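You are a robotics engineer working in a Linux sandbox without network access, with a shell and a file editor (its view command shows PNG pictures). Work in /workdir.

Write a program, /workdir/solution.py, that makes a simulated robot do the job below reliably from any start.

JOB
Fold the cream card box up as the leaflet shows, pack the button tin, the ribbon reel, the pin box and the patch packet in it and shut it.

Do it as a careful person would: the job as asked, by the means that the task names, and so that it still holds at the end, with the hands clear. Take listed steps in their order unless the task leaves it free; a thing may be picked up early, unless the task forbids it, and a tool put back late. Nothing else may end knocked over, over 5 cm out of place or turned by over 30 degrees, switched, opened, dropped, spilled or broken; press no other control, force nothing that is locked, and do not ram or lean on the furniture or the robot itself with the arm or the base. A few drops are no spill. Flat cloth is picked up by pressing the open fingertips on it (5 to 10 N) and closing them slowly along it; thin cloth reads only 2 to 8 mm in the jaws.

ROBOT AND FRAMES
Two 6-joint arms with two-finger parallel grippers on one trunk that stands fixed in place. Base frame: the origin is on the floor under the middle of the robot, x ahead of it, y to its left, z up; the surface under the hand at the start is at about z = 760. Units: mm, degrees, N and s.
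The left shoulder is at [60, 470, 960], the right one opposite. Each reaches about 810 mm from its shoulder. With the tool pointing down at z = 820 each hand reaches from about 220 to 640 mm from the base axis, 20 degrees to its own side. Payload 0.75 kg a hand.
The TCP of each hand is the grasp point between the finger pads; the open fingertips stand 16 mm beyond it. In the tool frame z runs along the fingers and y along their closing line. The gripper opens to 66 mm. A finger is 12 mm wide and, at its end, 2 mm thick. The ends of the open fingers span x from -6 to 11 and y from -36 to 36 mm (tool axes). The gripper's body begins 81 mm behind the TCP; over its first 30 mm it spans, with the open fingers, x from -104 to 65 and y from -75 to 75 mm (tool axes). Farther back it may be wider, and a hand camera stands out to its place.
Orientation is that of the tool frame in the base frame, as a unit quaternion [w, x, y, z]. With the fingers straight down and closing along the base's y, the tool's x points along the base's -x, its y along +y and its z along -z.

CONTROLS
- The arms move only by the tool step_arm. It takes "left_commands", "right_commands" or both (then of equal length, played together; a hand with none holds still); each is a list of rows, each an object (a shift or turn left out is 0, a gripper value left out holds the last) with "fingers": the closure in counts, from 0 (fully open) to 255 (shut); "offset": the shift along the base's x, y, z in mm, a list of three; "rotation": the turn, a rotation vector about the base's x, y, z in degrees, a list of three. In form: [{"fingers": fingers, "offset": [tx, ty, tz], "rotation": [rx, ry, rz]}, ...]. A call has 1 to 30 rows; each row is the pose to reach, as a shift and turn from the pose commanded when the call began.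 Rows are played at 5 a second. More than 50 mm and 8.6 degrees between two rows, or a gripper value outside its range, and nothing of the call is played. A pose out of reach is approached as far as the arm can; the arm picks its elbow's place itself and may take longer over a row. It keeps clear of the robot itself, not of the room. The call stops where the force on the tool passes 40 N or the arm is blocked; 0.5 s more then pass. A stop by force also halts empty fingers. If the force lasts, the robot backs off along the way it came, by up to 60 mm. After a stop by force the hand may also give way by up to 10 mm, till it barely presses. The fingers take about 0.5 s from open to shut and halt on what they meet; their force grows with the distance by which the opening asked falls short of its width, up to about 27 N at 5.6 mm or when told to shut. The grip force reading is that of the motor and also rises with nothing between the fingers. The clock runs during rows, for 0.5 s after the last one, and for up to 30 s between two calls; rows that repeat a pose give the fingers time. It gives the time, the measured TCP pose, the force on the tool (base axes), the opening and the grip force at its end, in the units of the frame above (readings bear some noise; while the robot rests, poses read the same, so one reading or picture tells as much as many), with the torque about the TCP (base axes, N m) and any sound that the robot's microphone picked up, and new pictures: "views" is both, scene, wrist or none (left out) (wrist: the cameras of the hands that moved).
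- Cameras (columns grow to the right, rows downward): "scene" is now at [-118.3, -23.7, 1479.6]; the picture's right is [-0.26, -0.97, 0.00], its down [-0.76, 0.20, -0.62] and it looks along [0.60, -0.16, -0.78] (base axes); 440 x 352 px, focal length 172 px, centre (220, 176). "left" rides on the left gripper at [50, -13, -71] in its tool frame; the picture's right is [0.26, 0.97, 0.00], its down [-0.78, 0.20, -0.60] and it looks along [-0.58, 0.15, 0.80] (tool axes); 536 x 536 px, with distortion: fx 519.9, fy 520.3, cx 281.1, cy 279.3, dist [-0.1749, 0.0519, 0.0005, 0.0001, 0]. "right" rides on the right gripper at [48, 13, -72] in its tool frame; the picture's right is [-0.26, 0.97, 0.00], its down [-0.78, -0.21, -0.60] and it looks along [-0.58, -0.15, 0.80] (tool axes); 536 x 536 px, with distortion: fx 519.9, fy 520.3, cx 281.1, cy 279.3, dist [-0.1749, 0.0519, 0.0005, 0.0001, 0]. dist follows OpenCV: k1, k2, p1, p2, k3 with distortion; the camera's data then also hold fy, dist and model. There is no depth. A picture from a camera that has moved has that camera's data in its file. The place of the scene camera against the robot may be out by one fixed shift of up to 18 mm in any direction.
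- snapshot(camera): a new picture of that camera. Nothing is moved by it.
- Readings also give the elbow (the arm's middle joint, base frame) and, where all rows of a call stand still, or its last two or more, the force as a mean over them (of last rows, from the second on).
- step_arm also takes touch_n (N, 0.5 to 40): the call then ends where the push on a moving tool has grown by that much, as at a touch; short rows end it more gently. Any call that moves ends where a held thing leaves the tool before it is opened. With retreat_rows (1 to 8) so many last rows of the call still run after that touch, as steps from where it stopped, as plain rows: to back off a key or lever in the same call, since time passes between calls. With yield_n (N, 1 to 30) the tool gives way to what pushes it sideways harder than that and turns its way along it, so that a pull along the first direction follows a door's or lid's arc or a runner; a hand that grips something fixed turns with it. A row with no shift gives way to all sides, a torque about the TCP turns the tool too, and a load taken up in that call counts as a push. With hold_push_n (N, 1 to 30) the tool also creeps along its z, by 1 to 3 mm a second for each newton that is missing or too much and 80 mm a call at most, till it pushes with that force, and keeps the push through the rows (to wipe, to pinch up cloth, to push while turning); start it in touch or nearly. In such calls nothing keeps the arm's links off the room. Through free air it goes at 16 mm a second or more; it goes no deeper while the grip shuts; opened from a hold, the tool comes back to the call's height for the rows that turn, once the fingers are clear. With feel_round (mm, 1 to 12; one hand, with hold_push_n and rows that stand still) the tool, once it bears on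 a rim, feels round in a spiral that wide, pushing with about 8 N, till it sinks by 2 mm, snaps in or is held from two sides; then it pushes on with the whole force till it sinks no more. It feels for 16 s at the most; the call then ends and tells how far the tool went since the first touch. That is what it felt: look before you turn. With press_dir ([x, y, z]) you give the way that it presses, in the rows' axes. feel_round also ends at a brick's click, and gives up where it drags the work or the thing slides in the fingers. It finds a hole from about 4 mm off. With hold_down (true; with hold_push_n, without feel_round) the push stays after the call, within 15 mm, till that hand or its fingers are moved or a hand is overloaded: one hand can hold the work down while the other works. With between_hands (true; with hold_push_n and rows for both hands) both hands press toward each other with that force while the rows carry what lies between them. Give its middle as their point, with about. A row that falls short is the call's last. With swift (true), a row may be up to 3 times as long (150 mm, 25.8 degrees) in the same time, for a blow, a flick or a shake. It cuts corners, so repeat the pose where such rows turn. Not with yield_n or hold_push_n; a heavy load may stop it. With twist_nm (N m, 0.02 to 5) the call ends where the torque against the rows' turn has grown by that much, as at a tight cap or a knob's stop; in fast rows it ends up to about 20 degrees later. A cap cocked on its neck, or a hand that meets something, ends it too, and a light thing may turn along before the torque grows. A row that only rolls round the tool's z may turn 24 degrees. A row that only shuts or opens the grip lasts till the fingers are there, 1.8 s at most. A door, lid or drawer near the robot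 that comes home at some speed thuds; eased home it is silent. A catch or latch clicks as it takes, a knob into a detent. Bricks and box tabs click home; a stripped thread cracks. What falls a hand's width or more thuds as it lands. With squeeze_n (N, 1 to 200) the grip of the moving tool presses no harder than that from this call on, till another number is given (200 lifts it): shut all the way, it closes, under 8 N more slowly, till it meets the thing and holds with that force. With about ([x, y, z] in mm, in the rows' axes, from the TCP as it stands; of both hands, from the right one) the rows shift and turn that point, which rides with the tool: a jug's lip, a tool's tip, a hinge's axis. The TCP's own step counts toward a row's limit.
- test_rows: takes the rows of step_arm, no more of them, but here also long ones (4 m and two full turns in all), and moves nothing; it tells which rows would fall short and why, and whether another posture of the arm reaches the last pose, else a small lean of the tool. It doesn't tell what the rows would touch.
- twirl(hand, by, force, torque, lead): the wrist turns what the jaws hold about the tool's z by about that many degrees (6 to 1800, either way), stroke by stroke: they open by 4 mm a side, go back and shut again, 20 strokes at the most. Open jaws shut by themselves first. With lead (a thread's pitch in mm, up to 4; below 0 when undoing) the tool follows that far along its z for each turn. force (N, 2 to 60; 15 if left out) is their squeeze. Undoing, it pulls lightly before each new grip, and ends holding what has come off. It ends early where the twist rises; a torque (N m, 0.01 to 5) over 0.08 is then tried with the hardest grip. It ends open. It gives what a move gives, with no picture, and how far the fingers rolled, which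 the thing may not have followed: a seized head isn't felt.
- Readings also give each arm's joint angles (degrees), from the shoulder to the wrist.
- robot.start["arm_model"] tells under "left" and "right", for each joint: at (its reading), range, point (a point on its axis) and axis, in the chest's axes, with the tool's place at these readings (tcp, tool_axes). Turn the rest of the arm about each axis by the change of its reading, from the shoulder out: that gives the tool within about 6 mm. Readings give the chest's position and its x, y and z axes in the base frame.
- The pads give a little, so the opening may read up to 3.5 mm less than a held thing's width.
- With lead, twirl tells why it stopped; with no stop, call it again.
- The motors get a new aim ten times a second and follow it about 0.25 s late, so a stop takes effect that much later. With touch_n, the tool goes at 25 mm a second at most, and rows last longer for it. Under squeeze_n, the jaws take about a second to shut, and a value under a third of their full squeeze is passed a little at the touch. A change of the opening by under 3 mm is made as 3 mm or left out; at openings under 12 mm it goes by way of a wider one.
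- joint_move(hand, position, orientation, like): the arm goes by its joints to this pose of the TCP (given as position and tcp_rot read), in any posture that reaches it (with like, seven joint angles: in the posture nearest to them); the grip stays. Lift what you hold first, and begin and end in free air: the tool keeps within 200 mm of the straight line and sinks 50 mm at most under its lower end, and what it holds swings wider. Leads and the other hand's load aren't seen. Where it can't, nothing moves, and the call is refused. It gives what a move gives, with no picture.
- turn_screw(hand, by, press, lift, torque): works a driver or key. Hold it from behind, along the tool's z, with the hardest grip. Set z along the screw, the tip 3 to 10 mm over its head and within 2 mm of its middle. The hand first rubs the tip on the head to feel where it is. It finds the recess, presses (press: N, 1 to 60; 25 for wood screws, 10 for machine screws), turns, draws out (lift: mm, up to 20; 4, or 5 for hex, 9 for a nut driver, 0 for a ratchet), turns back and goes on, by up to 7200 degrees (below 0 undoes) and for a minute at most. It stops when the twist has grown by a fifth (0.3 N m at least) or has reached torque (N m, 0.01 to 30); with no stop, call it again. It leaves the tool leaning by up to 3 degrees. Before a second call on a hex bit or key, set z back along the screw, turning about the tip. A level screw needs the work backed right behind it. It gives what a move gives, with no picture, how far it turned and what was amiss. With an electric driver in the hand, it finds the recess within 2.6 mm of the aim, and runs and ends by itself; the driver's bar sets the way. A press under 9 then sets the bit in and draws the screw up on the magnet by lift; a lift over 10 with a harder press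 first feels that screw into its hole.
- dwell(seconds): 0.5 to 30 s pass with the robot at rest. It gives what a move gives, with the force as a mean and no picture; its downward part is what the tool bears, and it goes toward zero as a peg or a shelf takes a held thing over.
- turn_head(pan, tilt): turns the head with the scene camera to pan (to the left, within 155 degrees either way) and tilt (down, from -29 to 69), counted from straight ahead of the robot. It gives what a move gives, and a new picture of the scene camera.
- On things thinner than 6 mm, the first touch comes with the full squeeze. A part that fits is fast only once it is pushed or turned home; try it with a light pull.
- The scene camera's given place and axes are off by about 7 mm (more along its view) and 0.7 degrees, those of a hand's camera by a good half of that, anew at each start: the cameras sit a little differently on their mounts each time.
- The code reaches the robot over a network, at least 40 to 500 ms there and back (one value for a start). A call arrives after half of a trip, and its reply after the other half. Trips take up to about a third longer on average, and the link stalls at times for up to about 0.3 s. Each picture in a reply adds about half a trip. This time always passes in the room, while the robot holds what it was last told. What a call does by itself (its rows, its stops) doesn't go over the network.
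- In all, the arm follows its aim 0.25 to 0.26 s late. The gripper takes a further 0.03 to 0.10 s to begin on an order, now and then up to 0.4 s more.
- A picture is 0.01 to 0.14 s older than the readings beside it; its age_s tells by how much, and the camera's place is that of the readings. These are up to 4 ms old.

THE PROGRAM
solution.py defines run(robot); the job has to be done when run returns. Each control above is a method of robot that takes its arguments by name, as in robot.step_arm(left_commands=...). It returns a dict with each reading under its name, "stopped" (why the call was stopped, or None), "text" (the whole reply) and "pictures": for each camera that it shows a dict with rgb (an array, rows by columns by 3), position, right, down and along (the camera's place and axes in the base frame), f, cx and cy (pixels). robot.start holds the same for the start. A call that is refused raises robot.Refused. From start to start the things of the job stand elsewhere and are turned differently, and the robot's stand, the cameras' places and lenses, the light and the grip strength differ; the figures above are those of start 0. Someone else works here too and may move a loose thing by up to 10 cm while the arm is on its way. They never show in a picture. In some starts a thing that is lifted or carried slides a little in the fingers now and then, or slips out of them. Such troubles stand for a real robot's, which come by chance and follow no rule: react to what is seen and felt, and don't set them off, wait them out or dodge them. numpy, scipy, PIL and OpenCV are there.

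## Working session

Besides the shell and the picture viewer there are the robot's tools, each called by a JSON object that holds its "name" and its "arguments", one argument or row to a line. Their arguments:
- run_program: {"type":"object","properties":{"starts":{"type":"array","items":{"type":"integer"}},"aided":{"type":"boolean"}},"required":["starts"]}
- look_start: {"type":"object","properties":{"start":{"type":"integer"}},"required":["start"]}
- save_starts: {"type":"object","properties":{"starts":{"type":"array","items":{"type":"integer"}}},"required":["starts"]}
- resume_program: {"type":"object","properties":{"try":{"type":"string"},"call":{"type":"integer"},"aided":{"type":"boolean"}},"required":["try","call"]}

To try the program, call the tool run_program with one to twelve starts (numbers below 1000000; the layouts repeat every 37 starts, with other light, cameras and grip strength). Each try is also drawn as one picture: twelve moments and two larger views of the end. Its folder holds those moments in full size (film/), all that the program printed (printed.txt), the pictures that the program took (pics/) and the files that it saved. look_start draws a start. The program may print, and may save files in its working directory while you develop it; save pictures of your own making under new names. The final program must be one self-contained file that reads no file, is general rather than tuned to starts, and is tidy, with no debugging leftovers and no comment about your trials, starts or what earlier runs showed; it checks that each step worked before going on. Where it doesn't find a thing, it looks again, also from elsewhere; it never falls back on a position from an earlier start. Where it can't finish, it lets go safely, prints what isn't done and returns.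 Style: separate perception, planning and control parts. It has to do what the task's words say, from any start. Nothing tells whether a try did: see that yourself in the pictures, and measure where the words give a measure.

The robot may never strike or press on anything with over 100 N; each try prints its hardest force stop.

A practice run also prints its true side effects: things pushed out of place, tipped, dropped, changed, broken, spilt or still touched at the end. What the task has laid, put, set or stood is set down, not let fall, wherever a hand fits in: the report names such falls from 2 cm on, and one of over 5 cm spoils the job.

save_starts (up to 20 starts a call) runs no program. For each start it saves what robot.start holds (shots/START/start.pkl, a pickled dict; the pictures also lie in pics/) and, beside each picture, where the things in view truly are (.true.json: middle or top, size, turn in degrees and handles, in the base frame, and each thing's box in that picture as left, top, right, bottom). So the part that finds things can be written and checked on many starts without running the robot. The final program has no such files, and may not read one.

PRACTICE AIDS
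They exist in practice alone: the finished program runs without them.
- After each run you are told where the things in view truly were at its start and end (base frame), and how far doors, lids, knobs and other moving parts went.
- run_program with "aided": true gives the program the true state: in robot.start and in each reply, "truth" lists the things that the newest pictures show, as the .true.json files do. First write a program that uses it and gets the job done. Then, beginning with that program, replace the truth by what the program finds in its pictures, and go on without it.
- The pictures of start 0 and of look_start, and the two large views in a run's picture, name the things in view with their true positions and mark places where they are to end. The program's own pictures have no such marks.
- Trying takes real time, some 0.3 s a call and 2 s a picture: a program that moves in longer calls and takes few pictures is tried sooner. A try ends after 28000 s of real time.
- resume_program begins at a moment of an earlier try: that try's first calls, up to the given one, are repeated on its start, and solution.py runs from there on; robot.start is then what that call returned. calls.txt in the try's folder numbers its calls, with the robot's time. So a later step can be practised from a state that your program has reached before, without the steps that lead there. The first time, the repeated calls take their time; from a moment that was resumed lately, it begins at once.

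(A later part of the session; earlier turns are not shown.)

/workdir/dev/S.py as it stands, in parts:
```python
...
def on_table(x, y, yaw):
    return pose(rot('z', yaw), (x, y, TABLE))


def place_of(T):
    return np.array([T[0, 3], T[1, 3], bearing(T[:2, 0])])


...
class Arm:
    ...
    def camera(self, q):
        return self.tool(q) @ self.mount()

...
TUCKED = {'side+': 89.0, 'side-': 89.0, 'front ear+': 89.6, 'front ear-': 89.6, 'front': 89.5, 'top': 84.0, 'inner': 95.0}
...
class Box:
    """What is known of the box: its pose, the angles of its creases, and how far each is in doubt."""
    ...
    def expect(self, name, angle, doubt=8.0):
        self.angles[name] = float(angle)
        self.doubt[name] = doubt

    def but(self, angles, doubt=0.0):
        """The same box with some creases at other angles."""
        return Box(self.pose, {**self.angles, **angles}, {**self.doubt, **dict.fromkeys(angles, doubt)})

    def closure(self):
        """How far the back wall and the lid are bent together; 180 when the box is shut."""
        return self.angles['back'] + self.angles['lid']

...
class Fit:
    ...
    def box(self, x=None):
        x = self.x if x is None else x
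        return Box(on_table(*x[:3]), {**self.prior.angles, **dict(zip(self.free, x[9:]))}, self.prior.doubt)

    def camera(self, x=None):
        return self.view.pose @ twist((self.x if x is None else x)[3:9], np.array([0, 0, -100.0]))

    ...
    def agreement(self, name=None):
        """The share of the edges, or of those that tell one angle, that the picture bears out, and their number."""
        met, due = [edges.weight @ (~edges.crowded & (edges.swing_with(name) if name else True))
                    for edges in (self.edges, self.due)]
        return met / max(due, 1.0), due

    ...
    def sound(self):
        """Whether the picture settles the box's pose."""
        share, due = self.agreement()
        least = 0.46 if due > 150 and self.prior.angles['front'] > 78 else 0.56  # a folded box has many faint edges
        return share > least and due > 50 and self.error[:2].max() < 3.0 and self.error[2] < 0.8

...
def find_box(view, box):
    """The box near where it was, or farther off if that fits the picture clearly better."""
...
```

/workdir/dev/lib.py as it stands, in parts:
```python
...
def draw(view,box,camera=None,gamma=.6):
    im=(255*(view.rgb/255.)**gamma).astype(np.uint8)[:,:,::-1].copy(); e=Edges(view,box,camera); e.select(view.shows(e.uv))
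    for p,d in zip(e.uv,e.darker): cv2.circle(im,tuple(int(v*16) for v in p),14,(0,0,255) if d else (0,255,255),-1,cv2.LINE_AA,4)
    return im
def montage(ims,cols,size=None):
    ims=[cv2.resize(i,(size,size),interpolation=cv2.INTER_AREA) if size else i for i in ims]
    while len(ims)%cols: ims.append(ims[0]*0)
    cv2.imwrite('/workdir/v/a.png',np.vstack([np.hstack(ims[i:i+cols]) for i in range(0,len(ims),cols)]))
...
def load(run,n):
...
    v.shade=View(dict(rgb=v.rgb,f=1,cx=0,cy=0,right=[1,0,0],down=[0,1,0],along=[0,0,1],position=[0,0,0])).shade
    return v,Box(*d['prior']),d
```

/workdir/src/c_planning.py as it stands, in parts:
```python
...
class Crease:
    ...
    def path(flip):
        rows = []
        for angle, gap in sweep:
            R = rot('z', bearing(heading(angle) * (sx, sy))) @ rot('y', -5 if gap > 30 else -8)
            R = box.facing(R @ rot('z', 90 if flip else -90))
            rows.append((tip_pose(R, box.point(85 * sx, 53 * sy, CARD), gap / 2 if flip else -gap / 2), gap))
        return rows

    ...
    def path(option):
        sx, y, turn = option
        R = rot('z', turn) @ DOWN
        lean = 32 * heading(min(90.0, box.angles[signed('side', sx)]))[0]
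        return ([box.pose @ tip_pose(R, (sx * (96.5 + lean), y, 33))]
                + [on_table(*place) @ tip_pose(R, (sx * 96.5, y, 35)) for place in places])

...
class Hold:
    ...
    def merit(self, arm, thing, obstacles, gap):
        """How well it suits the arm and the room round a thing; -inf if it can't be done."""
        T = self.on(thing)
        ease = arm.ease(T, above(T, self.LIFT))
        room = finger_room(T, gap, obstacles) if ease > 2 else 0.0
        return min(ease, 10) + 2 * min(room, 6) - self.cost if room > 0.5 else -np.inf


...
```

```bash
cd /workdir; cat src/b_perception.py
```

```text
# ======================================================================================
# Perception
# ======================================================================================

class View:
    """A picture with its camera's model and pose, and a mask of what the fingers leave free."""

    def __init__(self, picture, T=None):
        self.rgb = np.ascontiguousarray(picture['rgb'])
        self.height, self.width = self.rgb.shape[:2]
        self.focal = np.array([picture['f'], picture.get('fy', picture['f'])])
        self.centre = np.array([picture['cx'], picture['cy']])
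        self.dist = np.array(picture.get('dist', np.zeros(5)), float)
        axes = np.array([picture['right'], picture['down'], picture['along']], float).T
        self.pose = pose(ortho(axes), picture['position']) if T is None else T
        self.shade = np.log(self.rgb.astype(np.float32) @ np.float32([0.15, 0.35, 0.5]) + 10)
        self.free = np.zeros((self.height, self.width), np.uint8)
        self.free[3:-3, 3:-3] = 1
        self.gradients = {}
        self.joints = None

    def mask_fingers(self, mount, gap, margin):
        for sign in (1, -1):
            points = apply(inv(mount), finger_points(sign, gap))
            outline = np.clip(self.pixels(points[points[:, 2] > 3]), -3000, 3000).astype(np.int32)
            hidden = cv2.fillConvexPoly(np.zeros_like(self.free), cv2.convexHull(outline), 1)
            self.free[cv2.dilate(hidden, np.ones((2 * margin + 1,) * 2, np.uint8)) > 0] = 0

    def pixels(self, X):
        """Projects points that are given in the camera's frame."""
        depth = np.maximum(X[..., 2], 1.0)
        x, y = X[..., 0] / depth, X[..., 1] / depth
        k1, k2, p1, p2, _ = self.dist
        r2 = np.minimum(x * x + y * y, 1.2)
        k = 1 + k1 * r2 + k2 * r2 * r2
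        bent = [x * k + 2 * p1 * x * y + p2 * (r2 + 2 * x * x), y * k + p1 * (r2 + 2 * y * y) + 2 * p2 * x * y]
        return np.stack(bent, -1) * self.focal + self.centre

    def project(self, points):
        return self.pixels(apply(inv(self.pose), points))

    def on_level(self, uv, height):
        """Roughly, the point at that height that shows at a pixel."""
        ray = self.pose[:3, :3] @ (*(uv - self.centre) / self.focal, 1)
        return self.pose[:3, 3] + ray * (height - self.pose[2, 3]) / min(ray[2], -0.05)

    def shows(self, uv):
        u = np.clip(np.rint(uv[..., 0]), 0, self.width - 1).astype(int)
        v = np.clip(np.rint(uv[..., 1]), 0, self.height - 1).astype(int)
        return self.free[v, u] > 0

    def darkening(self, uv, normals, blur):
        """How much darker the picture gets across the normals."""
        if blur not in self.gradients:
            soft = cv2.GaussianBlur(self.shade, (0, 0), blur)
            slopes = [cv2.Sobel(soft, cv2.CV_32F, 1, 0), cv2.Sobel(soft, cv2.CV_32F, 0, 1)]
            self.gradients[blur] = np.dstack(slopes) * (-blur * 2.5 / 8)
        uv = uv.astype(np.float32)
        return (cv2.remap(self.gradients[blur], uv[..., 0], uv[..., 1], cv2.INTER_LINEAR) * normals).sum(-1)


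class Edges:
    """The edges of the box that a camera should see: points on the panels, and their places in the picture."""

    def __init__(self, view, box, camera=None, among=NAMES):
        camera = view.pose if camera is None else camera
        frames = panel_frames(box.angles)
        stack = np.array([frames[name] for name in NAMES])
        eye = apply(inv(box.pose), camera[:3, 3])
        eyes = np.array([apply(inv(frame), eye) for frame in stack])

        if box.angles['top'] + box.angles['inner'] > 170:  # the inner wall covers them
            among = [name for name in among if 'front ear' not in name]
        rows = SAMPLES[np.isin(SAMPLES[:, 0], [NAMES.index(name) for name in among])]
        panel, joined, beside = rows[:, [0, 5, 6]].astype(int).T
        upper = eyes[panel, 2] > CARD / 2
        bend = np.degrees(np.arccos(np.clip((stack[panel, :3, 2] * stack[joined, :3, 2]).sum(1), -1, 1)))
        crease = joined >= 0
        inset = np.where(crease & upper, CARD / 2 * np.tan(np.radians(np.minimum(bend, 120) / 2)), 0)
        points = np.c_[rows[:, 1:3] - inset[:, None] * rows[:, 3:5], upper * CARD]
        outward = np.c_[rows[:, 3:5], np.zeros(len(rows))]
        sight = eyes[panel] - points
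        sight /= np.linalg.norm(sight, axis=1, keepdims=True)
        cut_shows = ~crease & ((sight * outward).sum(1) > 0.15)
        level = stack[panel, 2, 2] > 0.97
        keep = np.where(crease, (bend > 35) & (abs(sight[:, 2]) > 0.2), cut_shows | (abs(sight[:, 2]) > 0.1))

        # Where the cut face of a raised panel shows, it is a dark band with a second border.
        band = cut_shows & ~level & ((sight * outward).sum(1) > 0.5)
        pick = np.r_[np.flatnonzero(keep), np.flatnonzero(band)]
        second = np.arange(len(pick)) >= keep.sum()
        self.panel, self.points = panel[pick], points[pick]
        self.points[second, 2] = CARD - self.points[second, 2]
        across = np.c_[np.zeros((len(pick), 2)), np.where(upper[pick] ^ second, -1.0, 1.0)]
        away = np.where(cut_shows[pick, None], across, outward[pick])
        self.darker = ~crease[pick] & ~second & (level | cut_shows)[pick]
        self.crowded = (beside[pick] >= 0) & ~crease[pick] & level[pick] & (stack[beside[pick], 2, 2] > 0.97)
        self.weight = np.where(crease[pick], 0.5, 1.0)

        to_camera = inv(camera) @ box.pose
        placed = self.placed(box.angles)
        self.uv = view.pixels(apply(to_camera, placed))
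        step = [view.pixels(apply(to_camera, placed + np.einsum('nij,nj->ni', stack[self.panel, :3, :3], d))) - self.uv
                for d in (np.cross((0, 0, 1), outward[pick]), away)]
        self.normals = step[0][:, ::-1] * (1, -1) / (np.linalg.norm(step[0], axis=1, keepdims=True) + 1e-9)
        self.normals *= np.sign((self.normals * step[1]).sum(1) + 1e-12)[:, None]
        unhidden = apply(to_camera, placed)[:, 2] > 30
        for index, name in enumerate(NAMES):
            ray = apply(inv(stack[index]), placed) - eyes[index]
            for face in (0.3, CARD - 0.3):
                t = (face - eyes[index, 2]) / np.where(abs(ray[:, 2]) < 1e-6, 1e-6, ray[:, 2])
                before = (t > 0) & ((1 - t) * np.linalg.norm(ray, axis=1) > 3.5) & (self.panel != index)
                if before.any():
                    hit = eyes[index] + t[:, None] * ray
                    unhidden &= ~(before & inside(PANELS[name][3], hit[:, 0], hit[:, 1]))
        self.select(unhidden)

    def select(self, mask):
        for key, value in vars(self).items():
            setattr(self, key, value[mask])
        return self

    def swing_with(self, name):
        """Which points lie far enough beyond a crease to tell its angle."""
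        _, middle, outward, _ = PANELS[name]
        hanging = np.isin(self.panel, [NAMES.index(far) for far in beyond(name)])
        return hanging & ((self.points[:, :2] - middle) @ outward > 18)

    def placed(self, angles):
        """The points in the box's frame."""
        frames = panel_frames(angles)
        stack = np.array([frames[name] for name in NAMES])[self.panel]
        return np.einsum('nij,nj->ni', stack[:, :3, :3], self.points) + stack[:, :3, 3]

    def strength(self, view, uv, blur):
        """Contrast of each edge at the places uv (trials, edges, 2)."""
        step = view.darkening(uv, self.normals, blur)
        return np.where(self.darker, step, 0.8 * abs(step))

    def match(self, view, reach):
        """Keeps the edges that are found within reach pixels, and notes where."""
        steps = np.arange(-reach, reach + 0.01, 0.5)
        s = self.strength(view, self.uv + steps[:, None, None] * self.normals, 1.0).T
        merit = np.sqrt(np.clip(s, 0, None)) * np.exp(-0.5 * (steps / (0.8 * reach)) ** 2)
        merit[:, 1:-1] *= (s[:, 1:-1] >= s[:, :-2]) & (s[:, 1:-1] > s[:, 2:])
        merit[:, [0, -1]] = 0
        k, n = np.clip(merit.argmax(1), 1, len(steps) - 2), np.arange(len(s))
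        a, b, c = s[n, k - 1], s[n, k], s[n, k + 1]
        self.offset = steps[k] + 0.25 * (a - c) / np.minimum(a - 2 * b + c, -1e-6)
        self.found = self.uv + self.offset[:, None] * self.normals
        self.weight = self.weight * np.clip(b / 0.1, 0, 1)
        return self.select((merit[n, k] > 0) & (b > 0.04))

    def misfit(self, view, to_camera, angles):
        uv = view.pixels(apply(to_camera, self.placed(angles)))
        return ((uv - self.found) * self.normals).sum(1) * self.weight


def beyond(name):
    """A panel and all that hang on it."""
    return [name] + [far for other in HINGES if PANELS[other][0] == name for far in beyond(other)]


def search_place(view, box, reach, turn, step, blur):
    """The shift and turn on the table, about the box's supposed pose, that fits the picture best."""
    loose = [far for name, doubt in box.doubt.items() if doubt > 5 for far in beyond(name)]
    grid = np.arange(-reach, reach + 0.1, step)
    shifts = np.stack(np.meshgrid(grid, grid, [0.0]), -1).reshape(-1, 1, 3)
    to_camera = inv(view.pose)
    best = (-np.inf, box.pose)
    for angle in np.arange(-turn, turn + 0.01, step / 3):
        trial = Box(box.pose @ turn_about('z', (0, -40, 0), angle), box.angles)
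        edges = Edges(view, trial, among=[name for name in NAMES if name not in loose])
        edges.select(~edges.crowded)
        if len(edges.uv) < 10:
            continue
        edges.select(slice(None, None, 1 + len(edges.uv) // 200))
        uv = view.pixels(apply(to_camera @ trial.pose, edges.placed(box.angles)) + shifts @ to_camera[:3, :3].T)
        contrast = np.clip(edges.strength(view, uv, blur), -0.1, 0.25) - 0.02
        score = (contrast * edges.weight * view.shows(uv)).mean(1)
        if score.max() > best[0]:
            best = (score.max(), shift(*shifts[score.argmax(), 0]) @ trial.pose)
    return best[1]


def search_angle(view, box, camera, name):
    """The angle of one crease that fits the picture best; the expected one is favoured a little."""
    loose = [far for other in beyond(name)[1:] if box.doubt.get(other, 0) > 5 for far in beyond(other)]
    among = [far for far in beyond(name) if far not in loose]
    trials = np.arange(-42.0 if 'ear' in name else -3.0, 110.0, 1.5)
    trials = trials[abs(trials - np.clip(box.angles[name], 0, 100)) < 3.2 * box.doubt[name]] if 'ear' not in name else trials
    scores = -np.minimum(0.1 * ((trials - box.angles[name]) / box.doubt[name]) ** 2, 1.0)
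    for k, angle in enumerate(trials):
        edges = Edges(view, Box(box.pose, {**box.angles, name: angle}), camera, among)
        edges.select(view.shows(edges.uv) & ~edges.crowded & edges.swing_with(name))
        if len(edges.uv):
            scores[k] += (np.clip(edges.strength(view, edges.uv[None], 1.3), -0.03, 0.15) - 0.06)[0] @ edges.weight
    return float(trials[np.argmax(scores)])


class Fit:
    """Fits the box's pose and doubtful angles to one picture.  play: how far the camera may be off (degrees, mm)."""

    def __init__(self, view, box, play=(0.3, 1.0), reach=10.0):
        self.view, self.prior, self.play = view, box, np.repeat(play, 3)
        self.free = [name for name in HINGES if box.doubt.get(name, 0) > 0]
        self.x = np.r_[place_of(box.pose), np.zeros(6), [box.angles[name] for name in self.free]]
        self.expected = self.x.copy()
        self.spread = np.r_[30, 30, 8, self.play, [box.doubt[name] for name in self.free]]
        self.error = self.spread
        loose = [name for name in self.free if box.doubt[name] > 5]
        firm = [name for name in NAMES if not any(name in beyond(other) for other in loose)]
        for share in (1.0, 0.6, 0.4):
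            self.refine(max(2.5, share * reach), firm)
        for name in loose:
            self.x[9 + self.free.index(name)] = search_angle(view, self.box(), self.camera(), name)
        for pixels in (4.0, 2.5, 2.0):
            self.refine(pixels, NAMES)
        self.due, self.edges = self.visible(NAMES), self.visible(NAMES)
        if len(self.edges.uv):
            self.edges.match(view, 2.0).select(abs(self.edges.offset) < 1.2)

    def box(self, x=None):
        x = self.x if x is None else x
        return Box(on_table(*x[:3]), {**self.prior.angles, **dict(zip(self.free, x[9:]))}, self.prior.doubt)

    def camera(self, x=None):
        return self.view.pose @ twist((self.x if x is None else x)[3:9], np.array([0, 0, -100.0]))

    def visible(self, among):
        edges = Edges(self.view, self.box(), self.camera(), among)
        return edges.select(self.view.shows(edges.uv))

    def refine(self, reach, among):
        edges = self.visible(among)
        if reach > 5:
            edges.select(~edges.crowded)
        if len(edges.uv) < 8 or len(edges.match(self.view, reach).uv) < 8:
            return

        def residuals(x):
            box = self.box(x)
            misfit = edges.misfit(self.view, inv(self.camera(x)) @ box.pose, box.angles) / (reach / 3)
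            return np.r_[np.sign(misfit) * np.sqrt(np.log1p(misfit ** 2)), (x - self.expected) / self.spread]

        solution = least_squares(residuals, self.x, x_scale=self.spread, max_nfev=12)
        self.x = solution.x
        self.error = np.sqrt(np.diag(np.linalg.inv(solution.jac.T @ solution.jac)))

    def agreement(self, name=None):
        """The share of the edges, or of those that tell one angle, that the picture bears out, and their number."""
        met, due = [edges.weight @ (~edges.crowded & (edges.swing_with(name) if name else True))
                    for edges in (self.edges, self.due)]
        return met / max(due, 1.0), due

    def merit(self):
        share, due = self.agreement()
        return (share - 0.35) * due

    def sound(self):
        """Whether the picture settles the box's pose."""
        share, due = self.agreement()
        least = 0.46 if due > 150 and self.prior.angles['front'] > 78 else 0.56  # a folded box has many faint edges
        return share > least and due > 50 and self.error[:2].max() < 3.0 and self.error[2] < 0.8

    def shows(self, name):
        share, due = self.agreement(name)
        return share > 0.55 and due > 6

    def result(self):
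        box = self.box()
        for name, error in zip(self.free, self.error[9:]):
            box.doubt[name] = float(np.clip(3 * error, 2.0, max(2.0, self.prior.doubt[name])))
        return box


def find_box(view, box):
    """The box near where it was, or farther off if that fits the picture clearly better."""
    def fit_within(reach, turn, step):
        guess = Box(search_place(view, box, reach, turn, step, step), box.angles, box.doubt)
        return Fit(view, guess, reach=2.5 * step)

    fit = fit_within(9, 2, 3.0)
    for search in ((36, 9, 4.0), (114, 48, 6.0)):
        if fit.agreement()[0] < 0.78 or not fit.sound():
            wide = fit_within(*search)
            fit = wide if wide.merit() > 1.1 * fit.merit() + 3 else fit

    # The edges of a wall run side by side, and one may have been taken for another.
    if fit.agreement()[0] < 0.6:
        found = fit.box().pose
        for x, y in ((0, 10), (0, -10), (8, 0), (-8, 0)):
            beside = Fit(view, Box(found @ shift(x, y, 0), box.angles, box.doubt), reach=5.0)
            fit = beside if beside.merit() > fit.merit() + 2 else fit

    # Creases that the picture does not bear out may have been knocked, so they are sought anew.
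    amiss = [name for name in fit.free if fit.agreement(name)[0] < 0.5 and fit.agreement(name)[1] > 6]
    if amiss:
        doubt = {name: 7.0 for near in amiss for name in beyond(near) if name in fit.free and name != 'top'}
        found = fit.box()
        anew = Fit(view, Box(found.pose, {**found.angles, **{name: box.angles[name] for name in doubt}},
                             {**box.doubt, **doubt}), reach=6.0)
        fit = anew if anew.merit() > fit.merit() + 2 else fit
    return fit


def find_blank(view):
    """The flat blank in a picture of the whole table."""
    best = None
    for y in (-130, -280, -430):
        guess = Box(search_place(view, Box(on_table(430, y, 0)), 130, 30, 7.5, 1.0))
        fit = Fit(view, guess, reach=2.5)
        if best is None or fit.merit() > best.merit():
            best = fit
    return best


OFFSET_SPREAD = np.array([1.5, 0.5, 0.5, 3, 1.5, 3, 0.4, 0.4, 0.4, 3, 3, 6, 0.3, 0.3, 0.3])


def adjust_arm(arm, fits, box, box_known):
    """Sets the arm's offsets, and the box's pose unless it is known, so that the fitted pictures agree."""
    start = place_of(box.pose)
    points = [fit.edges.placed(box.angles) for fit in fits]
    # Where the other arm has told the box's pose, this arm's foot takes up that arm's error.
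    spread = np.r_[OFFSET_SPREAD, (12, 12, 1, 0.01, 0.01, 0.01) if box_known else (1, 1, 1, 30, 30, 5)]

    def misfits(x):
        arm.offsets = x[:18]
        for fit, placed in zip(fits, points):
            to_camera = inv(arm.camera(fit.view.joints)) @ on_table(*x[18:])
            yield ((fit.view.pixels(apply(to_camera, placed)) - fit.edges.found) * fit.edges.normals).sum(1)

    def residuals(x):
        priors = (x - np.r_[np.zeros(18), start]) / spread
        return np.concatenate([priors] + [misfit * 10 / np.sqrt(len(misfit)) for misfit in misfits(x)])

    x = least_squares(residuals, np.r_[arm.offsets, start], x_scale=np.r_[OFFSET_SPREAD, 1, 1, 1, 3, 3, 1]).x
    return Box(on_table(*x[18:]), box.angles, box.doubt), [np.sqrt(np.mean(misfit ** 2)) for misfit in misfits(x)]


def fit_blank(arm, view, box, rough):
    """The blank in a picture by a camera whose pose is roughly or fairly well known; None if unclear."""
    view.pose = arm.camera(view.joints)
    search = (72, 10, 4.0, 4.0) if rough else (15, 3, 3.0, 3.0)
    fit = Fit(view, Box(search_place(view, box, *search), box.angles), play=(3.0, 10.0) if rough else (1.0, 4.0))
    share, due = fit.agreement()
    return fit if share > (0.7 if any(box.angles.values()) else 0.85) and due > 70 else None


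def calibrate_arm(arm, views, box, box_known):
    """Learns an arm's offsets from pictures of the blank.  Gives the box, and how many pictures agree."""
    fits = []
    for rough in (True, False, False):
        fits = [fit for fit in (fit_blank(arm, view, box, rough) for view in views) if fit]
        while fits:
            box, errors = adjust_arm(arm, fits, box, box_known)
            if max(errors) < 1.8:
                break
            fits.pop(int(np.argmax(errors)))
    return box, len(fits)


def colour_map(rgb, hue, pale=0.15):
    """How strongly each pixel has that hue; a saturation under pale does not count."""
    h, s, v = np.moveaxis(cv2.cvtColor(rgb.astype(np.float32) / 255, cv2.COLOR_RGB2HSV), -1, 0)
    width = 12 if 30 < hue < 70 else 18 if hue > 300 else 40
    return np.exp(-(wrap(h - hue) / width) ** 2) * np.clip((s - pale) / 0.35, 0, 1) * np.clip(v / 0.08, 0, 1)


def plan_view(view, centre, half, step, height):
    """The picture redrawn as a map of the level plane at that height, with the x and y of its pixels."""
    x, y = np.meshgrid(*[c + np.arange(-half, half + step, step) for c in centre[:2]], indexing='ij')
    uv = view.project(np.dstack([x, y, np.full_like(x, height)])).astype(np.float32)
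    return cv2.remap(view.rgb, uv[..., 0], uv[..., 1], cv2.INTER_LINEAR), view.shows(uv), x, y


def patch_map(view, name, centre, half):
    """How well a patch of a thing's colour and size stands out, at each x and y about a centre."""
    step = 3.0
    rgb, shown, x, y = plan_view(view, centre, half + 60, step, TABLE + 18)
    radius = step * np.hypot(*np.mgrid[-20:21, -20:21])
    core, ring = radius < 27, (radius > 35) & (radius < 58)
    score = cv2.filter2D(colour_map(rgb, THINGS[name][0]) * shown, -1, core / core.sum() - 2.5 * ring / ring.sum())
    return [a[20:-20, 20:-20] for a in (score, x, y)]


def colour_peaks(view, name, centre, half, count=3):
    """The places on the table that look most like a thing."""
    score, x, y = patch_map(view, name, centre, half)
    for _ in range(count):
        peak = np.array([x.flat[score.argmax()], y.flat[score.argmax()]])
        score[np.hypot(x - peak[0], y - peak[1]) < 90] = -np.inf
        yield peak


def find_tray(view):
    """The tray's pose and the rough places of the things, from the square in which they lie on it."""
    maps = {name: patch_map(view, name, (410, 100), 260) for name in THINGS}
    _, x, y = maps['pin box']
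    wide = {name: cv2.dilate(np.minimum(maps[name][0], 0.3), np.ones((5, 5))) for name in THINGS}
    best = (-np.inf,)
    for yaw in range(0, 90, 6):
        steps = [np.rint(61 / 3 * heading(yaw + 45 + 90 * k)).astype(int) for k in range(4)]
        rolled = {(name, k): np.roll(wide[name], -steps[k], (0, 1)) for name in THINGS for k in range(4)}
        for order in itertools.permutations(range(4)):
            score = sum(rolled[pair] for pair in zip(THINGS, order))[21:-21, 21:-21]
            if score.max() > best[0]:
                best = (score.max(), np.add(np.unravel_index(score.argmax(), score.shape), 21), steps, order)
    merit, middle, steps, order = best
    places = {}
    for name, k in zip(THINGS, order):
        i, j = middle + steps[k]
        near = np.where(np.hypot(x - x[i, j], y - y[i, j]) < 16, maps[name][0], -9)
        places[name] = np.array([x.flat[near.argmax()], y.flat[near.argmax()]])
    centre = np.mean(list(places.values()), 0)
    yaw = bearing(sum(heading(4 * bearing(p - centre) - 180) for p in places.values())) / 4
    return (on_table(*centre, yaw), places) if merit > 0.4 else None


def fit_thing(view, name, patch):
    """The thing whose silhouette fits a patch of pixels best, and how many mm it is out."""
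    directions = np.array([heading(angle) for angle in range(0, 360, 12)]).T
    seen = (patch @ directions).max(0)
    middle = view.on_level(patch.mean(0), SHELF + 10)
    scale = np.linalg.norm(middle - view.pose[:3, 3]) / view.focal[0]
    _, (long, short, height), is_round = THINGS[name]
    fits = []
    for size in [(long, short, height)] + ([] if is_round else [(long, height, short)]):
        def misfit(x):
            return np.r_[((view.project(Thing(name, x[:3], size).outline()) @ directions).max(0) - seen) * scale - x[3],
                         0.7 * (x[3] - (2.5 if name == 'ribbon reel' else 0.0))]  # the reel has a white rim

        for yaw in (0,) if is_round else (0, 60, 120):
            solution = least_squares(misfit, (*middle[:2], yaw, 0), max_nfev=20)
            fits.append((Thing(name, solution.x[:3], size), np.sqrt(np.mean(solution.fun ** 2)) + 0.2 * (size[2] > height)))
    return min(fits, key=lambda fit: fit[1])


def find_thing(view, name):
    """A thing that shows whole in a picture by a hand's camera, or None."""
    soft = cv2.GaussianBlur(view.rgb, (0, 0), 0.9)
    coloured = cv2.morphologyEx((colour_map(soft, THINGS[name][0], 0.3) > 0.4).astype(np.uint8), cv2.MORPH_OPEN, np.ones((2, 2)))
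    clear = cv2.erode(view.free, np.ones((3, 3)))
    count, labels, stats, _ = cv2.connectedComponentsWithStats(cv2.dilate(coloured, np.ones((7, 7))))
    fits = []
    for k in np.flatnonzero(stats[:, cv2.CC_STAT_AREA] > 700):
        v, u = np.nonzero((labels == k) & (coloured > 0))
        if k and clear[v, u].all():
            fits.append(fit_thing(view, name, cv2.convexHull(np.c_[u, v].astype(np.int32))[:, 0] - 0.5))
    thing, error = min(fits, key=lambda fit: fit[1], default=(None, np.inf))
    return thing if error < 2.0 else None
```

```bash
cd /workdir; cat dev/shim.py; cat dev/ed.py
```

```text
# ---------------------------------------------------------------- dev shim
import pickle, os, traceback, copy
np.set_printoptions(precision=1,suppress=True,linewidth=200)
LOG=open('log.txt','w'); NS=[0]; ANG={}; JOB=[None]; TRUE={}; OPT={}
def log(*a): print(*a,file=LOG,flush=True)
SHORT={'left side':'side+','right side':'side-','left front ear':'front ear+','right front ear':'front ear-','left back ear':'back ear+','right back ear':'back ear-','front wall':'front','wall top':'top','inner wall':'inner','back wall':'back','lid':'lid','left lid wing':'wing+','right lid wing':'wing-','lid flap':'flap'}
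ABBR=lambda k:k.replace('front ear','fe').replace('back ear','be').replace('side','s').replace('wing','w')
def absorb(r):
    for t in r.get('truth',[]):
        n=SHORT.get(t['name'].replace('cream card box ',''))
        if n: ANG[n]=t['now']
        if t['name']=='cream card box': TRUE['box']=on_table(*t['centre'][:2],t['yaw']-180); TRUE['tilt']=t['tilt']; TRUE['z']=t['centre'][2]
        if t['name'] in THINGS: TRUE[t['name']]=t
def vec(v,f='%.1f'): return '['+' '.join(f%x for x in v)+']'
def angs(keys=None): return ' '.join('%s=%.0f'%(ABBR(k),v) for k,v in ANG.items() if abs(v)>.5 and (keys is None or k in keys))
_call=Link.call
def call(self,control,**a):
    r=_call(self,control,**a); absorb(r)
    if r.get('stopped') and 'held thing' not in r['stopped']: log('  STOP',r['stopped'][11:30],re.sub('.*limit','',r['stopped'])[:9 if 'limit' in r['stopped'] else 120],'t%.0f'%r['time_s'],' '.join('%s:%d'%(f.name,f.lineno) for f in traceback.extract_stack()[-6:-1] if f.name not in ('send','follow','call')))
    if r.get('time_s',0)>OPT.get('until',1e9): OPT.pop('until'); raise Unfinished('time')
    for l in re.findall('heard.*',r['text']): log('  SOUND',l[:60])
    for l in re.findall('.*out of reach.*',r['text'])[:1]: log('  SHORT',l[:6],l[55:170])
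    try: trace(self,control,a,r)
    except Exception as e: TR.write('trace error %r\n'%e)
    return r
TR=open('trace.txt','w'); NC=[0]; WAS={}
def trace(link,control,a,r):
    NC[0]+=1; j=JOB[0]
    if control!='step_arm' or j is None or j.box is None: return
    who='/'.join(f.name for f in traceback.extract_stack()[-9:-2] if f.name not in ('send','follow','call','run','<module>','main'))
    B=j.box.pose; out='%d t%.0f %s'%(NC[0],r['time_s'],who[-34:])
    for hand in link.hands:
        if hand.side+'_commands' in a:
            C=inv(B)@hand.now(); g=hand.opening()
            out+=' %s%s%s e%s F%s g%.0f/%.0f'%(hand.side[0],vec(apply(C,TIP-[0,g/2,0]),'%.0f'),vec(apply(C,TIP+[0,g/2,0]),'%.0f'),vec(B[:3,:3].T@hand.error(),'%.0f'),vec(B[:3,:3].T@hand.force(),'%.0f'),g,hand.reading('grasp_force'))
    ch=[k for k in ANG if abs(ANG[k]-WAS.get(k,0))>.9]; WAS.update({k:ANG[k] for k in ch})
    if 'box' in TRUE: out+=' B'+vec(place_of(inv(B)@TRUE['box']),'%.0f')+('z%.0f'%(TRUE['z']-761.5) if TRUE['z']>763.5 else '')
    TR.write(out+' '+' '.join('%s=%.0f'%(ABBR(k),ANG[k]) for k in ch)+'\n'); TR.flush()
Link.call=call
def now(): return JOB[0].link.reply['time_s']
_look=Hand.look; LAST={}
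def look(self):
    v=_look(self); NS[0]+=1; j=JOB[0]; LAST['view']=v
    cv2.imwrite('v%03d.png'%NS[0],v.rgb[:,:,::-1]); w=copy.copy(v); w.rgb=w.shade=None; w.free=np.packbits(v.free)
    pickle.dump(dict(view=vars(w),side=self.side,prior=(j.box.pose,dict(j.box.angles),dict(j.box.doubt)),true=(TRUE.get('box'),dict(ANG)),things={k:TRUE.get(k) for k in THINGS},gap=self.opening(),offsets=self.arm.offsets),open('v%03d.pkl'%NS[0],'wb'))
    return v
Hand.look=look
_result=Fit.result
def result(self): LAST['fit']=self; return _result(self)
Fit.result=result
_survey=Job.survey
def survey(self,hand,*a,**k):
    n=NS[0]
    try: _survey(self,hand,*a,**k)
    finally:
        b=self.box; f=LAST.get('fit'); e=place_of(b.pose)-place_of(TRUE['box']) if 'box' in TRUE else place_of(b.pose)
        log(' t%.0f %s v%d%s'%(now(),hand.side[0],NS[0],'(x%d)'%(NS[0]-n) if NS[0]-n>1 else ''),vec(place_of(b.pose),'%.0f'),vec(e,'%.0f'),f and '%.2f/%.0f'%f.agreement(),' '.join('%s=%.0f(%+.0f %.1f)'%(ABBR(k),ANG.get(k,0),b.angles[k]-ANG.get(k,0),f.agreement(k)[0] if f else 0) for k in HINGES if (abs(b.angles[k]-ANG.get(k,0))>4.5 and b.doubt.get(k,1)>0) or k in k_panels(a,k0)) if (k0:=k) is not None else '')
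_survey_lid=Job.survey_lid
def survey_lid(self,*a): _survey_lid(self,*a); log('  closure %.0f'%self.box.closure(),angs(['back','lid','flap']))
Job.survey_lid=survey_lid
def k_panels(a,k): return k.get('panels',a[2] if len(a)>2 else ())
Job.survey=survey
_cal=Job.calibrate
def calibrate(self,hand,*a,**k):
    _cal(self,hand,*a,**k); log(' t%.0f cal'%now(),hand.side,vec(hand.arm.offsets[:12]),vec(place_of(self.box.pose)-place_of(TRUE.get('box',np.eye(4)))))
Job.calibrate=calibrate
_bend=bend
_catch=catch_edge; CATCH=[]
def catch_edge(hand,c,start,depth,tilt):
    r=_catch(hand,c,start,depth,tilt); CATCH.append(depth+r); return r
def bend(hand,c,start,goal,depth,*a):
    del CATCH[:]; r=_bend(hand,c,start,goal,depth,*a); log('  bend %.0f->%.0f d%.0f lean %d'%(start,r,depth,c.lean),vec(CATCH) if CATCH else ''); return r
_lower=lower
def lower(hand,T):
    r=_lower(hand,T)
    if not r: log('  lower blocked at',vec(hand.now()[:3,3]-T[:3,3]),'F',vec(hand.force()))
    return r
_note_things=Job.note_things
def note_things(self,view):
    r=_note_things(self,view)
    log(' t%.0f things v%d'%(now(),NS[0]),' '.join('%s%s%s'%(n.split()[-1],vec(self.things[n].place,'%.0f'),vec(self.things[n].place[:2]-TRUE[n]['centre'][:2],'%.0f') if n in TRUE else '') for n in r)); return r
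Job.note_things=note_things
_take,_put=take,put
def take(hand,hold,thing):
    r=_take(hand,hold,thing); log('  take',thing.name,hand.side[0],hold.yaw,'c%.0f'%hold.cost,r,'g%.1f/%.0f'%(hand.opening(),hand.reading('grasp_force'))); return r
def put(hand,hold,thing):
    r=_put(hand,hold,thing); log('  put',vec(thing.place,'%.0f'),r,'g%.1f'%hand.opening()); return r
def note(hand,tag,keys=None,cams=()):
    for c in cams:
        im=hand.link.picture(c)['rgb']; NS[0]+=1; cv2.imwrite('d%03d_%s_%s.jpg'%(NS[0],tag,c),(255*(im[:,:,::-1]/255.)**.6).astype(np.uint8))
    B=JOB[0].box.pose; C=inv(B)@hand.now(); g=hand.opening()
    log('  ',tag,hand.side[0],vec(apply(C,TIP-[0,g/2,0]),'%.0f'),vec(apply(C,TIP+[0,g/2,0]),'%.0f'),'F',vec(hand.force(),'%.0f'),'g%.1f/%.0f'%(g,hand.reading('grasp_force')),vec(place_of(inv(B)@TRUE['box']),'%.0f') if 'box' in TRUE else '',angs(keys or OPT.get('keys')))
_follow=Hand.follow
def follow(self,path,*a,**k):
    r=_follow(self,path,*a,**k)
    if OPT.get('trace') and (self.push.any() or OPT['trace']>1): note(self,'p%.0f'%self.push[2])
    return r
Hand.follow=follow
_servo=Hand.servo
def servo(self,*a,**k):
    t=OPT.pop('trace',0); r=_servo(self,*a,**k); OPT['trace']=t
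    if t: note(self,'s%.0f'%np.linalg.norm(self.error()),cams=OPT.get('cams',()))
    return r
Hand.servo=servo
def plain(o):
    if type(o).__name__ in ('Hand','Arm','Box','Room','Thing'): return (type(o).__name__,{k:plain(v) for k,v in vars(o).items() if k!='link'},'obj')
    if isinstance(o,dict): return {k:plain(v) for k,v in o.items()}
    return o
def unplain(o,link):
    if isinstance(o,tuple) and len(o)==3 and isinstance(o[2],str) and o[2]=='obj':
        x=object.__new__(globals()[o[0]])
        if o[0]=='Hand': x.__init__(link,o[1]['side'],None)
        if o[0]=='Room': x.__init__()
        vars(x).update({k:unplain(v,link) for k,v in o[1].items()}); return x
    if isinstance(o,dict): return {k:unplain(v,link) for k,v in o.items()}
    return o
def checkpoint(tag):
    j=JOB[0]; t=j.link.call('dwell',seconds=.5)['time_s']
    pickle.dump(dict(tag=tag,t=t,n=NS[0],ANG=ANG,TRUE=TRUE,job={k:plain(v) for k,v in vars(j).items() if k!='link'}),open('ck_%s.pkl'%tag,'wb')); log('CK',tag,t,angs())
def run(robot):
    job=JOB[0]=Job(robot); absorb(robot.start); steps=[s for _,s in job.steps()]; names=[s.__name__ for s in steps]; first=0
    if robot.start['time_s']>0:
        import glob
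        for f in sorted(glob.glob('/workdir/runs/*/ck_*.pkl'),reverse=True):
            d=pickle.load(open(f,'rb'))
            if isinstance(d,dict) and abs(d['t']-robot.start['time_s'])<.051 and np.linalg.norm(forward('right',d['job']['right'][1]['q'])[:3,3]-robot.start['right_position'])<25: break
        else: raise SystemExit('no checkpoint')
        vars(job).update({k:unplain(v,job.link) for k,v in d['job'].items()}); ANG.update(d['ANG']); TRUE.update(d['TRUE']); NS[0]=d['n']; job.left.room=job.right.room=job.room; job.link.hands=[job.left,job.right]; log('RESUME',f)
        job.things={n:t if isinstance(t,Thing) else Thing(n,(*t,place_of(job.tray)[2])) for n,t in job.things.items()}
        if job.box.angles['front']>80 and job.box.doubt.get('front',0)>0: job.box=job.box.but(TUCKED)
        first=names.index(d['tag'])+1 if d['tag'] in names else len(names); OPT['from']=d['tag']
    try:
        if 'setup' in globals(): setup(job)
        for s in steps[first:]:
            if OPT.get('before')==s.__name__: break
            s(); checkpoint(s.__name__)
        if 'extra' in globals(): extra(job)
    except Exception as e:
        log('FAIL',repr(e),[(f.name,f.lineno) for f in traceback.extract_tb(e.__traceback__)][1:]); print('FAIL',e)
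    if 'extra' not in globals(): job.finish()
    log('END',now(),angs())
def sub(f,a,b,n=1):
    f='/workdir/'+(f if '/' in f else 'src/'+[x for x in __import__('os').listdir('/workdir/src') if x.startswith(f)][0]); s=open(f).read()
    assert s.count(a)>=1,('missing',a[:60]); assert n==0 or s.count(a)==n,('count',s.count(a),a[:60]); open(f,'w').write(s.replace(a,b))
def cut(f,a,b,new):
    f='/workdir/'+(f if '/' in f else 'src/'+[x for x in __import__('os').listdir('/workdir/src') if x.startswith(f)][0]); s=open(f).read()
    i=s.index(a); j=s.index(b,i+1) if b else len(s); open(f,'w').write(s[:i]+new+s[j:])
```

```bash
cd /workdir; cat dev/ev.py; cat src/[a-e]_*.py > dev/S.py
```

```text
import sys; sys.path.insert(0,'/workdir/dev')
from lib import *
from multiprocessing import Pool
ABBR=lambda k:k.replace('front ear','fe').replace('back ear','be').replace('side','s').replace('wing','w')
def one(a):
    run,n,show=a
    v,b,d=load(run,n)
    if not show and not any(b.doubt.values()): return None
    T,A=d['true']; t=time.time(); A=dict(A)
    fit=find_box(v,b); r=fit.box()
    A['inner']=A.get('inner',0)+A.get('top',0)-r.angles['top']; A['top']=r.angles['top']
    bad=[k for k in HINGES if abs(r.angles[k]-A.get(k,0))>6 and fit.agreement(k)[1]>6]
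    s=' '.join(map(str,(run,n,place_of(r.pose)-place_of(T),'%.2f/%.0f'%fit.agreement(),' '.join('%s=%.0f(%+.0f p%.0f %.2f/%.0f)'%(ABBR(k),A.get(k,0),r.angles[k]-A.get(k,0),b.angles[k],*fit.agreement(k)) for k in bad),'%.1fs'%(time.time()-t))))
    return s,bool(bad) or not fit.sound(),draw(v,r,fit.camera()) if show else None
if __name__=='__main__':
    ns=[int(x) for x in sys.argv[2:]]; jobs=[]
    for run in sys.argv[1].split(','):
        jobs+=[(run,int(f[-7:-4]),bool(ns)) for f in sorted(glob.glob('/workdir/runs/%s/v*.pkl'%run)) if not ns or int(f[-7:-4]) in ns]
    res=[r for r in Pool(2).map(one,jobs) if r]
    for s,bad,_ in res:
        if bad or ns: print(s)
    print(sum(b for _,b,_ in res),'of',len(res))
    if ns: montage([r[2] for r in res],min(3,len(res)))
```

View /workdir/runs/091_start30/v049.png

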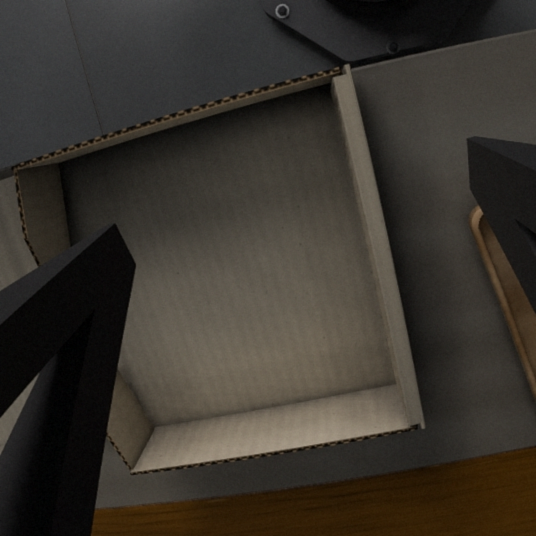

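```bash
cd /workdir; cat dev/lib.py | head -40; cat > dev/t30.py <<'E'
import sys; sys.path.insert(0,'/workdir/dev')
from lib import *
ims=[]
for run,n in [('091_start30',49),('091_start30',54),('091_start30',56)]:
    v,b,d=load(run,n); T,A=d['true']
    sprung=b.but({'side+': 82, 'side-': 82, 'front ear+': 80, 'front ear-': 80, 'inner': 80,'top':0}, 6.0); sprung.expect('front',40,15.)
    for nm,h in (('T',b.but(TUCKED)),('S',sprung),('Ttrue',Box(on_table(*(place_of(T)+(3,-1,0))),b.but(TUCKED).angles,b.but(TUCKED).doubt))):
        f=find_box(v,h); print(run,n,nm,place_of(f.box().pose)-place_of(T),'%.2f/%.0f'%f.agreement(),'%.0f'%f.merit(),f.sound(),'front %.0f'%f.box().angles['front'], 'fa %.2f/%.0f'%f.agreement('front'),'prior off',place_of(b.pose)-place_of(T))
        if n==49: ims.append(draw(v,f.box(),f.camera()))
montage(ims,3)
E
python3 dev/t30.py
```

```text
import glob,pickle,json,sys,time
for _f in sorted(glob.glob('/workdir/src/[a-e]_*.py')): exec(compile(open(_f).read(),_f,'exec'))
np.set_printoptions(precision=1,suppress=True,linewidth=200)
def draw(view,box,camera=None,gamma=.6):
    im=(255*(view.rgb/255.)**gamma).astype(np.uint8)[:,:,::-1].copy(); e=Edges(view,box,camera); e.select(view.shows(e.uv))
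    for p,d in zip(e.uv,e.darker): cv2.circle(im,tuple(int(v*16) for v in p),14,(0,0,255) if d else (0,255,255),-1,cv2.LINE_AA,4)
    return im
def montage(ims,cols,size=None):
    ims=[cv2.resize(i,(size,size),interpolation=cv2.INTER_AREA) if size else i for i in ims]
    while len(ims)%cols: ims.append(ims[0]*0)
    cv2.imwrite('/workdir/v/a.png',np.vstack([np.hstack(ims[i:i+cols]) for i in range(0,len(ims),cols)]))
def shot(s):
    r=pickle.load(open('/workdir/shots/%d/start.pkl'%s,'rb')); T={}
    for f in glob.glob('/workdir/shots/%d/pics/*.true.json'%s):
        d=json.load(open(f)); T.update({t['name']:t for t in (d if isinstance(d,list) else d['things'])})
    return r,T
def load(run,n):
    d=pickle.load(open(glob.glob('/workdir/runs/%s/v%03d.pkl'%(run,n))[0],'rb')); v=object.__new__(View); vars(v).update(d['view'])
    v.rgb=np.ascontiguousarray(cv2.imread(glob.glob('/workdir/runs/%s/v%03d.png'%(run,n))[0])[:,:,::-1]); v.free=np.unpackbits(v.free)[:v.height*v.width].reshape(v.height,v.width); v.gradients={}
    v.shade=View(dict(rgb=v.rgb,f=1,cx=0,cy=0,right=[1,0,0],down=[0,1,0],along=[0,0,1],position=[0,0,0])).shade
    return v,Box(*d['prior']),d
091_start30 49 T [ 3.4  1.3 -0.5] 0.72/290 107 True front 90 fa 0.45/43 prior off [ 11.3 -11.6  -1.3]
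091_start30 49 S [ 3.1  5.7 -0.5] 0.62/416 113 True front 52 fa 0.43/114 prior off [ 11.3 -11.6  -1.3]
091_start30 49 Ttrue [ 3.4  1.2 -0.5] 0.72/291 107 True front 90 fa 0.45/43 prior off [ 11.3 -11.6  -1.3]
091_start30 54 T [ 2.   0.6 -0.6] 0.74/284 110 True front 90 fa 0.48/43 prior off [ 4.9 -4.6 -1.9]
091_start30 54 S [-2.4  3.2 -0.6] 0.60/407 103 True front 58 fa 0.40/114 prior off [ 4.9 -4.6 -1.9]
091_start30 54 Ttrue [ 2.2  0.7 -0.6] 0.74/284 111 True front 90 fa 0.48/43 prior off [ 4.9 -4.6 -1.9]
091_start30 56 T [ 1.3 -4.9  0.1] 0.76/276 113 True front 90 fa 0.45/43 prior off [ 2.  -3.3 -1.5]
091_start30 56 S [ 2.5  1.2 -0. ] 0.55/432 86 False front 51 fa 0.34/114 prior off [ 2.  -3.3 -1.5]
091_start30 56 Ttrue [ 1.4 -4.8  0.1] 0.76/276 113 True front 90 fa 0.45/43 prior off [ 2.  -3.3 -1.5]
```

```bash
cd /workdir; cat > dev/t31.py <<'E'
import sys; sys.path.insert(0,'/workdir/dev')
from lib import *
from multiprocessing import Pool
jobs=[]
for f in sorted(glob.glob('/workdir/runs/0[6-9]*/v*.pkl')):
    try: d=pickle.load(open(f,'rb'))
    except Exception: continue
    if not isinstance(d,dict) or 'prior' not in d or d['side']!='right': continue
    T,A=d['true']; pa,pd=d['prior'][1],d['prior'][2]
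    if T is None or A.get('flap',0)>5 or A.get('inner',0)<60: continue
    if (pa['front']==40 and pd.get('front')==15) or (pa['front']==89.5 and pd.get('back ear+',0)>0 and A.get('front',0)<80) or (pa['front']==89.5 and not any(j[0]==f.split('/')[-2] and j[2] for j in jobs)):
        jobs.append((f.split('/')[-2],int(f[-7:-4]),A.get('front',0)>85))
def one(j):
    run,n,_=j
    try: v,b,d=load(run,n)
    except Exception as e: return None
    T,A=d['true']
    sprung=b.but({'side+': 82, 'side-': 82, 'front ear+': 80, 'front ear-': 80, 'inner': 80}, 6.0).but({'top':0.}); sprung.expect('front',40,15.)
    out='%s %d true f%.0f t%.0f i%.0f '%(run,n,A.get('front',0),A.get('top',0),A.get('inner',0))
    for nm,h in (('T',b.but(TUCKED)),('S',sprung)):
        f=find_box(v,h); out+=' | %s %.2f/%.0f m%.0f %s f%.0f fa %.2f/%.0f'%(nm,*f.agreement(),f.merit(),'ok' if f.sound() else '--',f.box().angles['front'],*f.agreement('front'))
    return out
print(len(jobs))
for s in Pool(2).map(one,jobs):
    if s: print(s)
E
timeout 560 python3 dev/t31.py
```

```text
18
085_start3 54 true f90 t82 i97  | T 0.73/285 m108 ok f90 fa 0.48/43 | S 0.53/426 m75 -- f41 fa 0.17/94
091_start0 47 true f90 t80 i99  | T 0.74/290 m113 ok f90 fa 0.45/43 | S 0.57/418 m91 ok f55 fa 0.23/106
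091_start1 60 true f90 t81 i98  | T 0.73/285 m107 ok f90 fa 0.45/43 | S 0.52/406 m68 -- f53 fa 0.29/114
091_start13 50 true f90 t81 i98  | T 0.65/286 m85 ok f90 fa 0.45/43 | S 0.56/438 m92 -- f44 fa 0.25/111
091_start17 51 true f89 t88 i91  | T 0.68/290 m97 ok f90 fa 0.23/43 | S 0.50/422 m64 -- f51 fa 0.33/108
091_start3 50 true f90 t84 i95  | T 0.71/280 m101 ok f90 fa 0.46/43 | S 0.52/384 m67 -- f37 fa 0.16/55
091_start30 49 true f90 t81 i98  | T 0.72/290 m107 ok f90 fa 0.45/43 | S 0.65/404 m119 ok f49 fa 0.43/110
091_start30 54 true f90 t94 i86  | T 0.74/284 m110 ok f90 fa 0.48/43 | S 0.55/422 m83 -- f51 fa 0.31/114
091_start30 55 true f90 t94 i86  | T 0.70/343 m119 ok f90 fa 0.39/91 | S 0.65/328 m97 ok f70 fa 0.28/82
091_start30 56 true f90 t94 i86  | T 0.76/276 m113 ok f90 fa 0.45/43 | S 0.55/432 m84 -- f52 fa 0.35/114
091_start30 57 true f90 t94 i86  | T 0.71/350 m127 ok f90 fa 0.43/90 | S 0.65/317 m97 ok f66 fa 0.32/82
091_start4 48 true f90 t81 i98  | T 0.74/292 m113 ok f90 fa 0.45/43 | S 0.57/420 m92 ok f47 fa 0.24/107
091_start5 48 true f89 t87 i93  | T 0.66/294 m90 ok f90 fa 0.43/43 | S 0.47/428 m53 -- f52 fa 0.20/114
091_start6 49 true f53 t2 i90  | T 0.50/250 m38 ok f90 fa 0.28/37 | S 0.67/306 m99 ok f45 fa 0.82/72
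091_start6 51 true f90 t83 i96  | T 0.66/286 m89 ok f90 fa 0.38/43 | S 0.52/438 m74 -- f50 fa 0.21/112
091_start8 61 true f52 t2 i88  | T 0.66/280 m88 ok f90 fa 0.32/43 | S 0.59/312 m73 ok f28 fa 0.38/30
091_start8 66 true f52 t2 i88  | T 0.66/280 m88 ok f90 fa 0.38/42 | S 0.65/364 m109 ok f43 fa 0.55/86
091_start8 68 true f90 t82 i97  | T 0.74/292 m113 ok f90 fa 0.48/43 | S 0.56/384 m79 -- f57 fa 0.23/114
```

```bash
cd /workdir; cat > dev/t32.py <<'E'
import sys; sys.path.insert(0,'/workdir/dev')
from lib import *
from multiprocessing import Pool
jobs=[]
for f in sorted(glob.glob('/workdir/runs/0[89]*/v*.pkl')):
    try: d=pickle.load(open(f,'rb'))
    except Exception: continue
    if not isinstance(d,dict) or 'prior' not in d: continue
    T,A=d['true']; pa,pd=d['prior'][1],d['prior'][2]
    if T is None: continue
    if pa['back']==88 and pa['lid'] in (83,89): jobs.append((f.split('/')[-2],int(f[-7:-4]),pa['lid']))
def one(j):
    run,n,k=j
    v,b,d=load(run,n); T,A=d['true']
    alt=b.but({'flap':55.},5.5) if k==83 else b.but({'back': 55.0, 'lid': 55.0, 'flap': 60.0}, 12.0)
    out='%s %d %s true b%.0f l%.0f f%.0f '%(run,n,d['side'][0],A.get('back',0),A.get('lid',0),A.get('flap',0))
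    for nm,h in (('in',b),('out',alt)):
        f=find_box(v,h); out+=' | %s %.2f/%.0f m%.0f %s c%.0f f%.0f'%(nm,*f.agreement(),f.merit(),'ok' if f.sound() else '--',f.box().closure(),f.box().angles['flap'])
    return out
print(len(jobs))
for s in Pool(2).map(one,jobs): print(s)
E
timeout 560 python3 dev/t32.py
```

```text
20
091_start0 95 r true b50 l53 f30  | in 0.48/354 m45 ok c192 f90 | out 0.72/350 m131 ok c103 f32
091_start1 108 r true b87 l86 f91  | in 0.79/190 m84 ok c173 f90 | out 0.59/206 m50 ok c165 f60
091_start1 109 r true b88 l92 f87  | in 0.71/300 m108 ok c181 f90 | out 0.54/302 m58 ok c131 f61
091_start17 99 r true b50 l55 f21  | in 0.52/274 m46 ok c178 f90 | out 0.71/304 m108 ok c105 f44
091_start3 98 r true b87 l85 f92  | in 0.71/226 m80 ok c173 f90 | out 0.62/252 m69 ok c171 f67
091_start3 99 r true b88 l92 f88  | in 0.67/315 m102 ok c180 f90 | out 0.47/326 m39 ok c121 f49
091_start5 99 r true b50 l55 f13  | in 0.48/230 m30 ok c176 f90 | out 0.68/256 m83 ok c104 f46
091_start5 104 r true b54 l58 f13  | in 0.47/248 m29 ok c175 f90 | out 0.60/272 m68 ok c111 f56
091_start5 107 r true b52 l57 f13  | in 0.38/377 m11 -- c180 f90 | out 0.67/208 m67 ok c116 f60
091_start5 109 r true b55 l65 f3  | in 0.36/278 m3 -- c185 f90 | out 0.56/278 m60 ok c114 f55
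091_start6 107 r true b87 l85 f91  | in 0.79/170 m76 ok c173 f90 | out 0.64/166 m49 ok c172 f60
091_start6 108 r true b88 l92 f88  | in 0.66/312 m96 ok c180 f90 | out 0.50/322 m47 ok c129 f64
091_start8 124 r true b87 l84 f92  | in 0.69/227 m78 ok c176 f90 | out 0.72/173 m64 ok c167 f60
091_start8 125 r true b88 l93 f87  | in 0.71/292 m104 ok c181 f90 | out 0.50/310 m47 ok c123 f69
093_start17 99 r true b87 l85 f91  | in 0.81/176 m81 ok c172 f90 | out 0.85/170 m85 ok c172 f60
094_start17 99 r true b52 l53 f50  | in 0.61/240 m63 ok c176 f90 | out 0.74/302 m118 ok c104 f49
095_start17 99 l true b87 l87 f52  | in 0.55/225 m46 ok c174 f91 | out 0.79/208 m93 ok c174 f50
095_start17 101 l true b87 l88 f90  | in 0.73/228 m86 ok c175 f91 | out 0.72/218 m80 ok c175 f39
095_start17 102 r true b87 l88 f90  | in 0.81/240 m110 ok c175 f90 | out 0.63/204 m57 ok c171 f60
095_start17 103 r true b88 l92 f87  | in 0.65/342 m102 ok c180 f90 | out 0.46/365 m39 -- c123 f67
```

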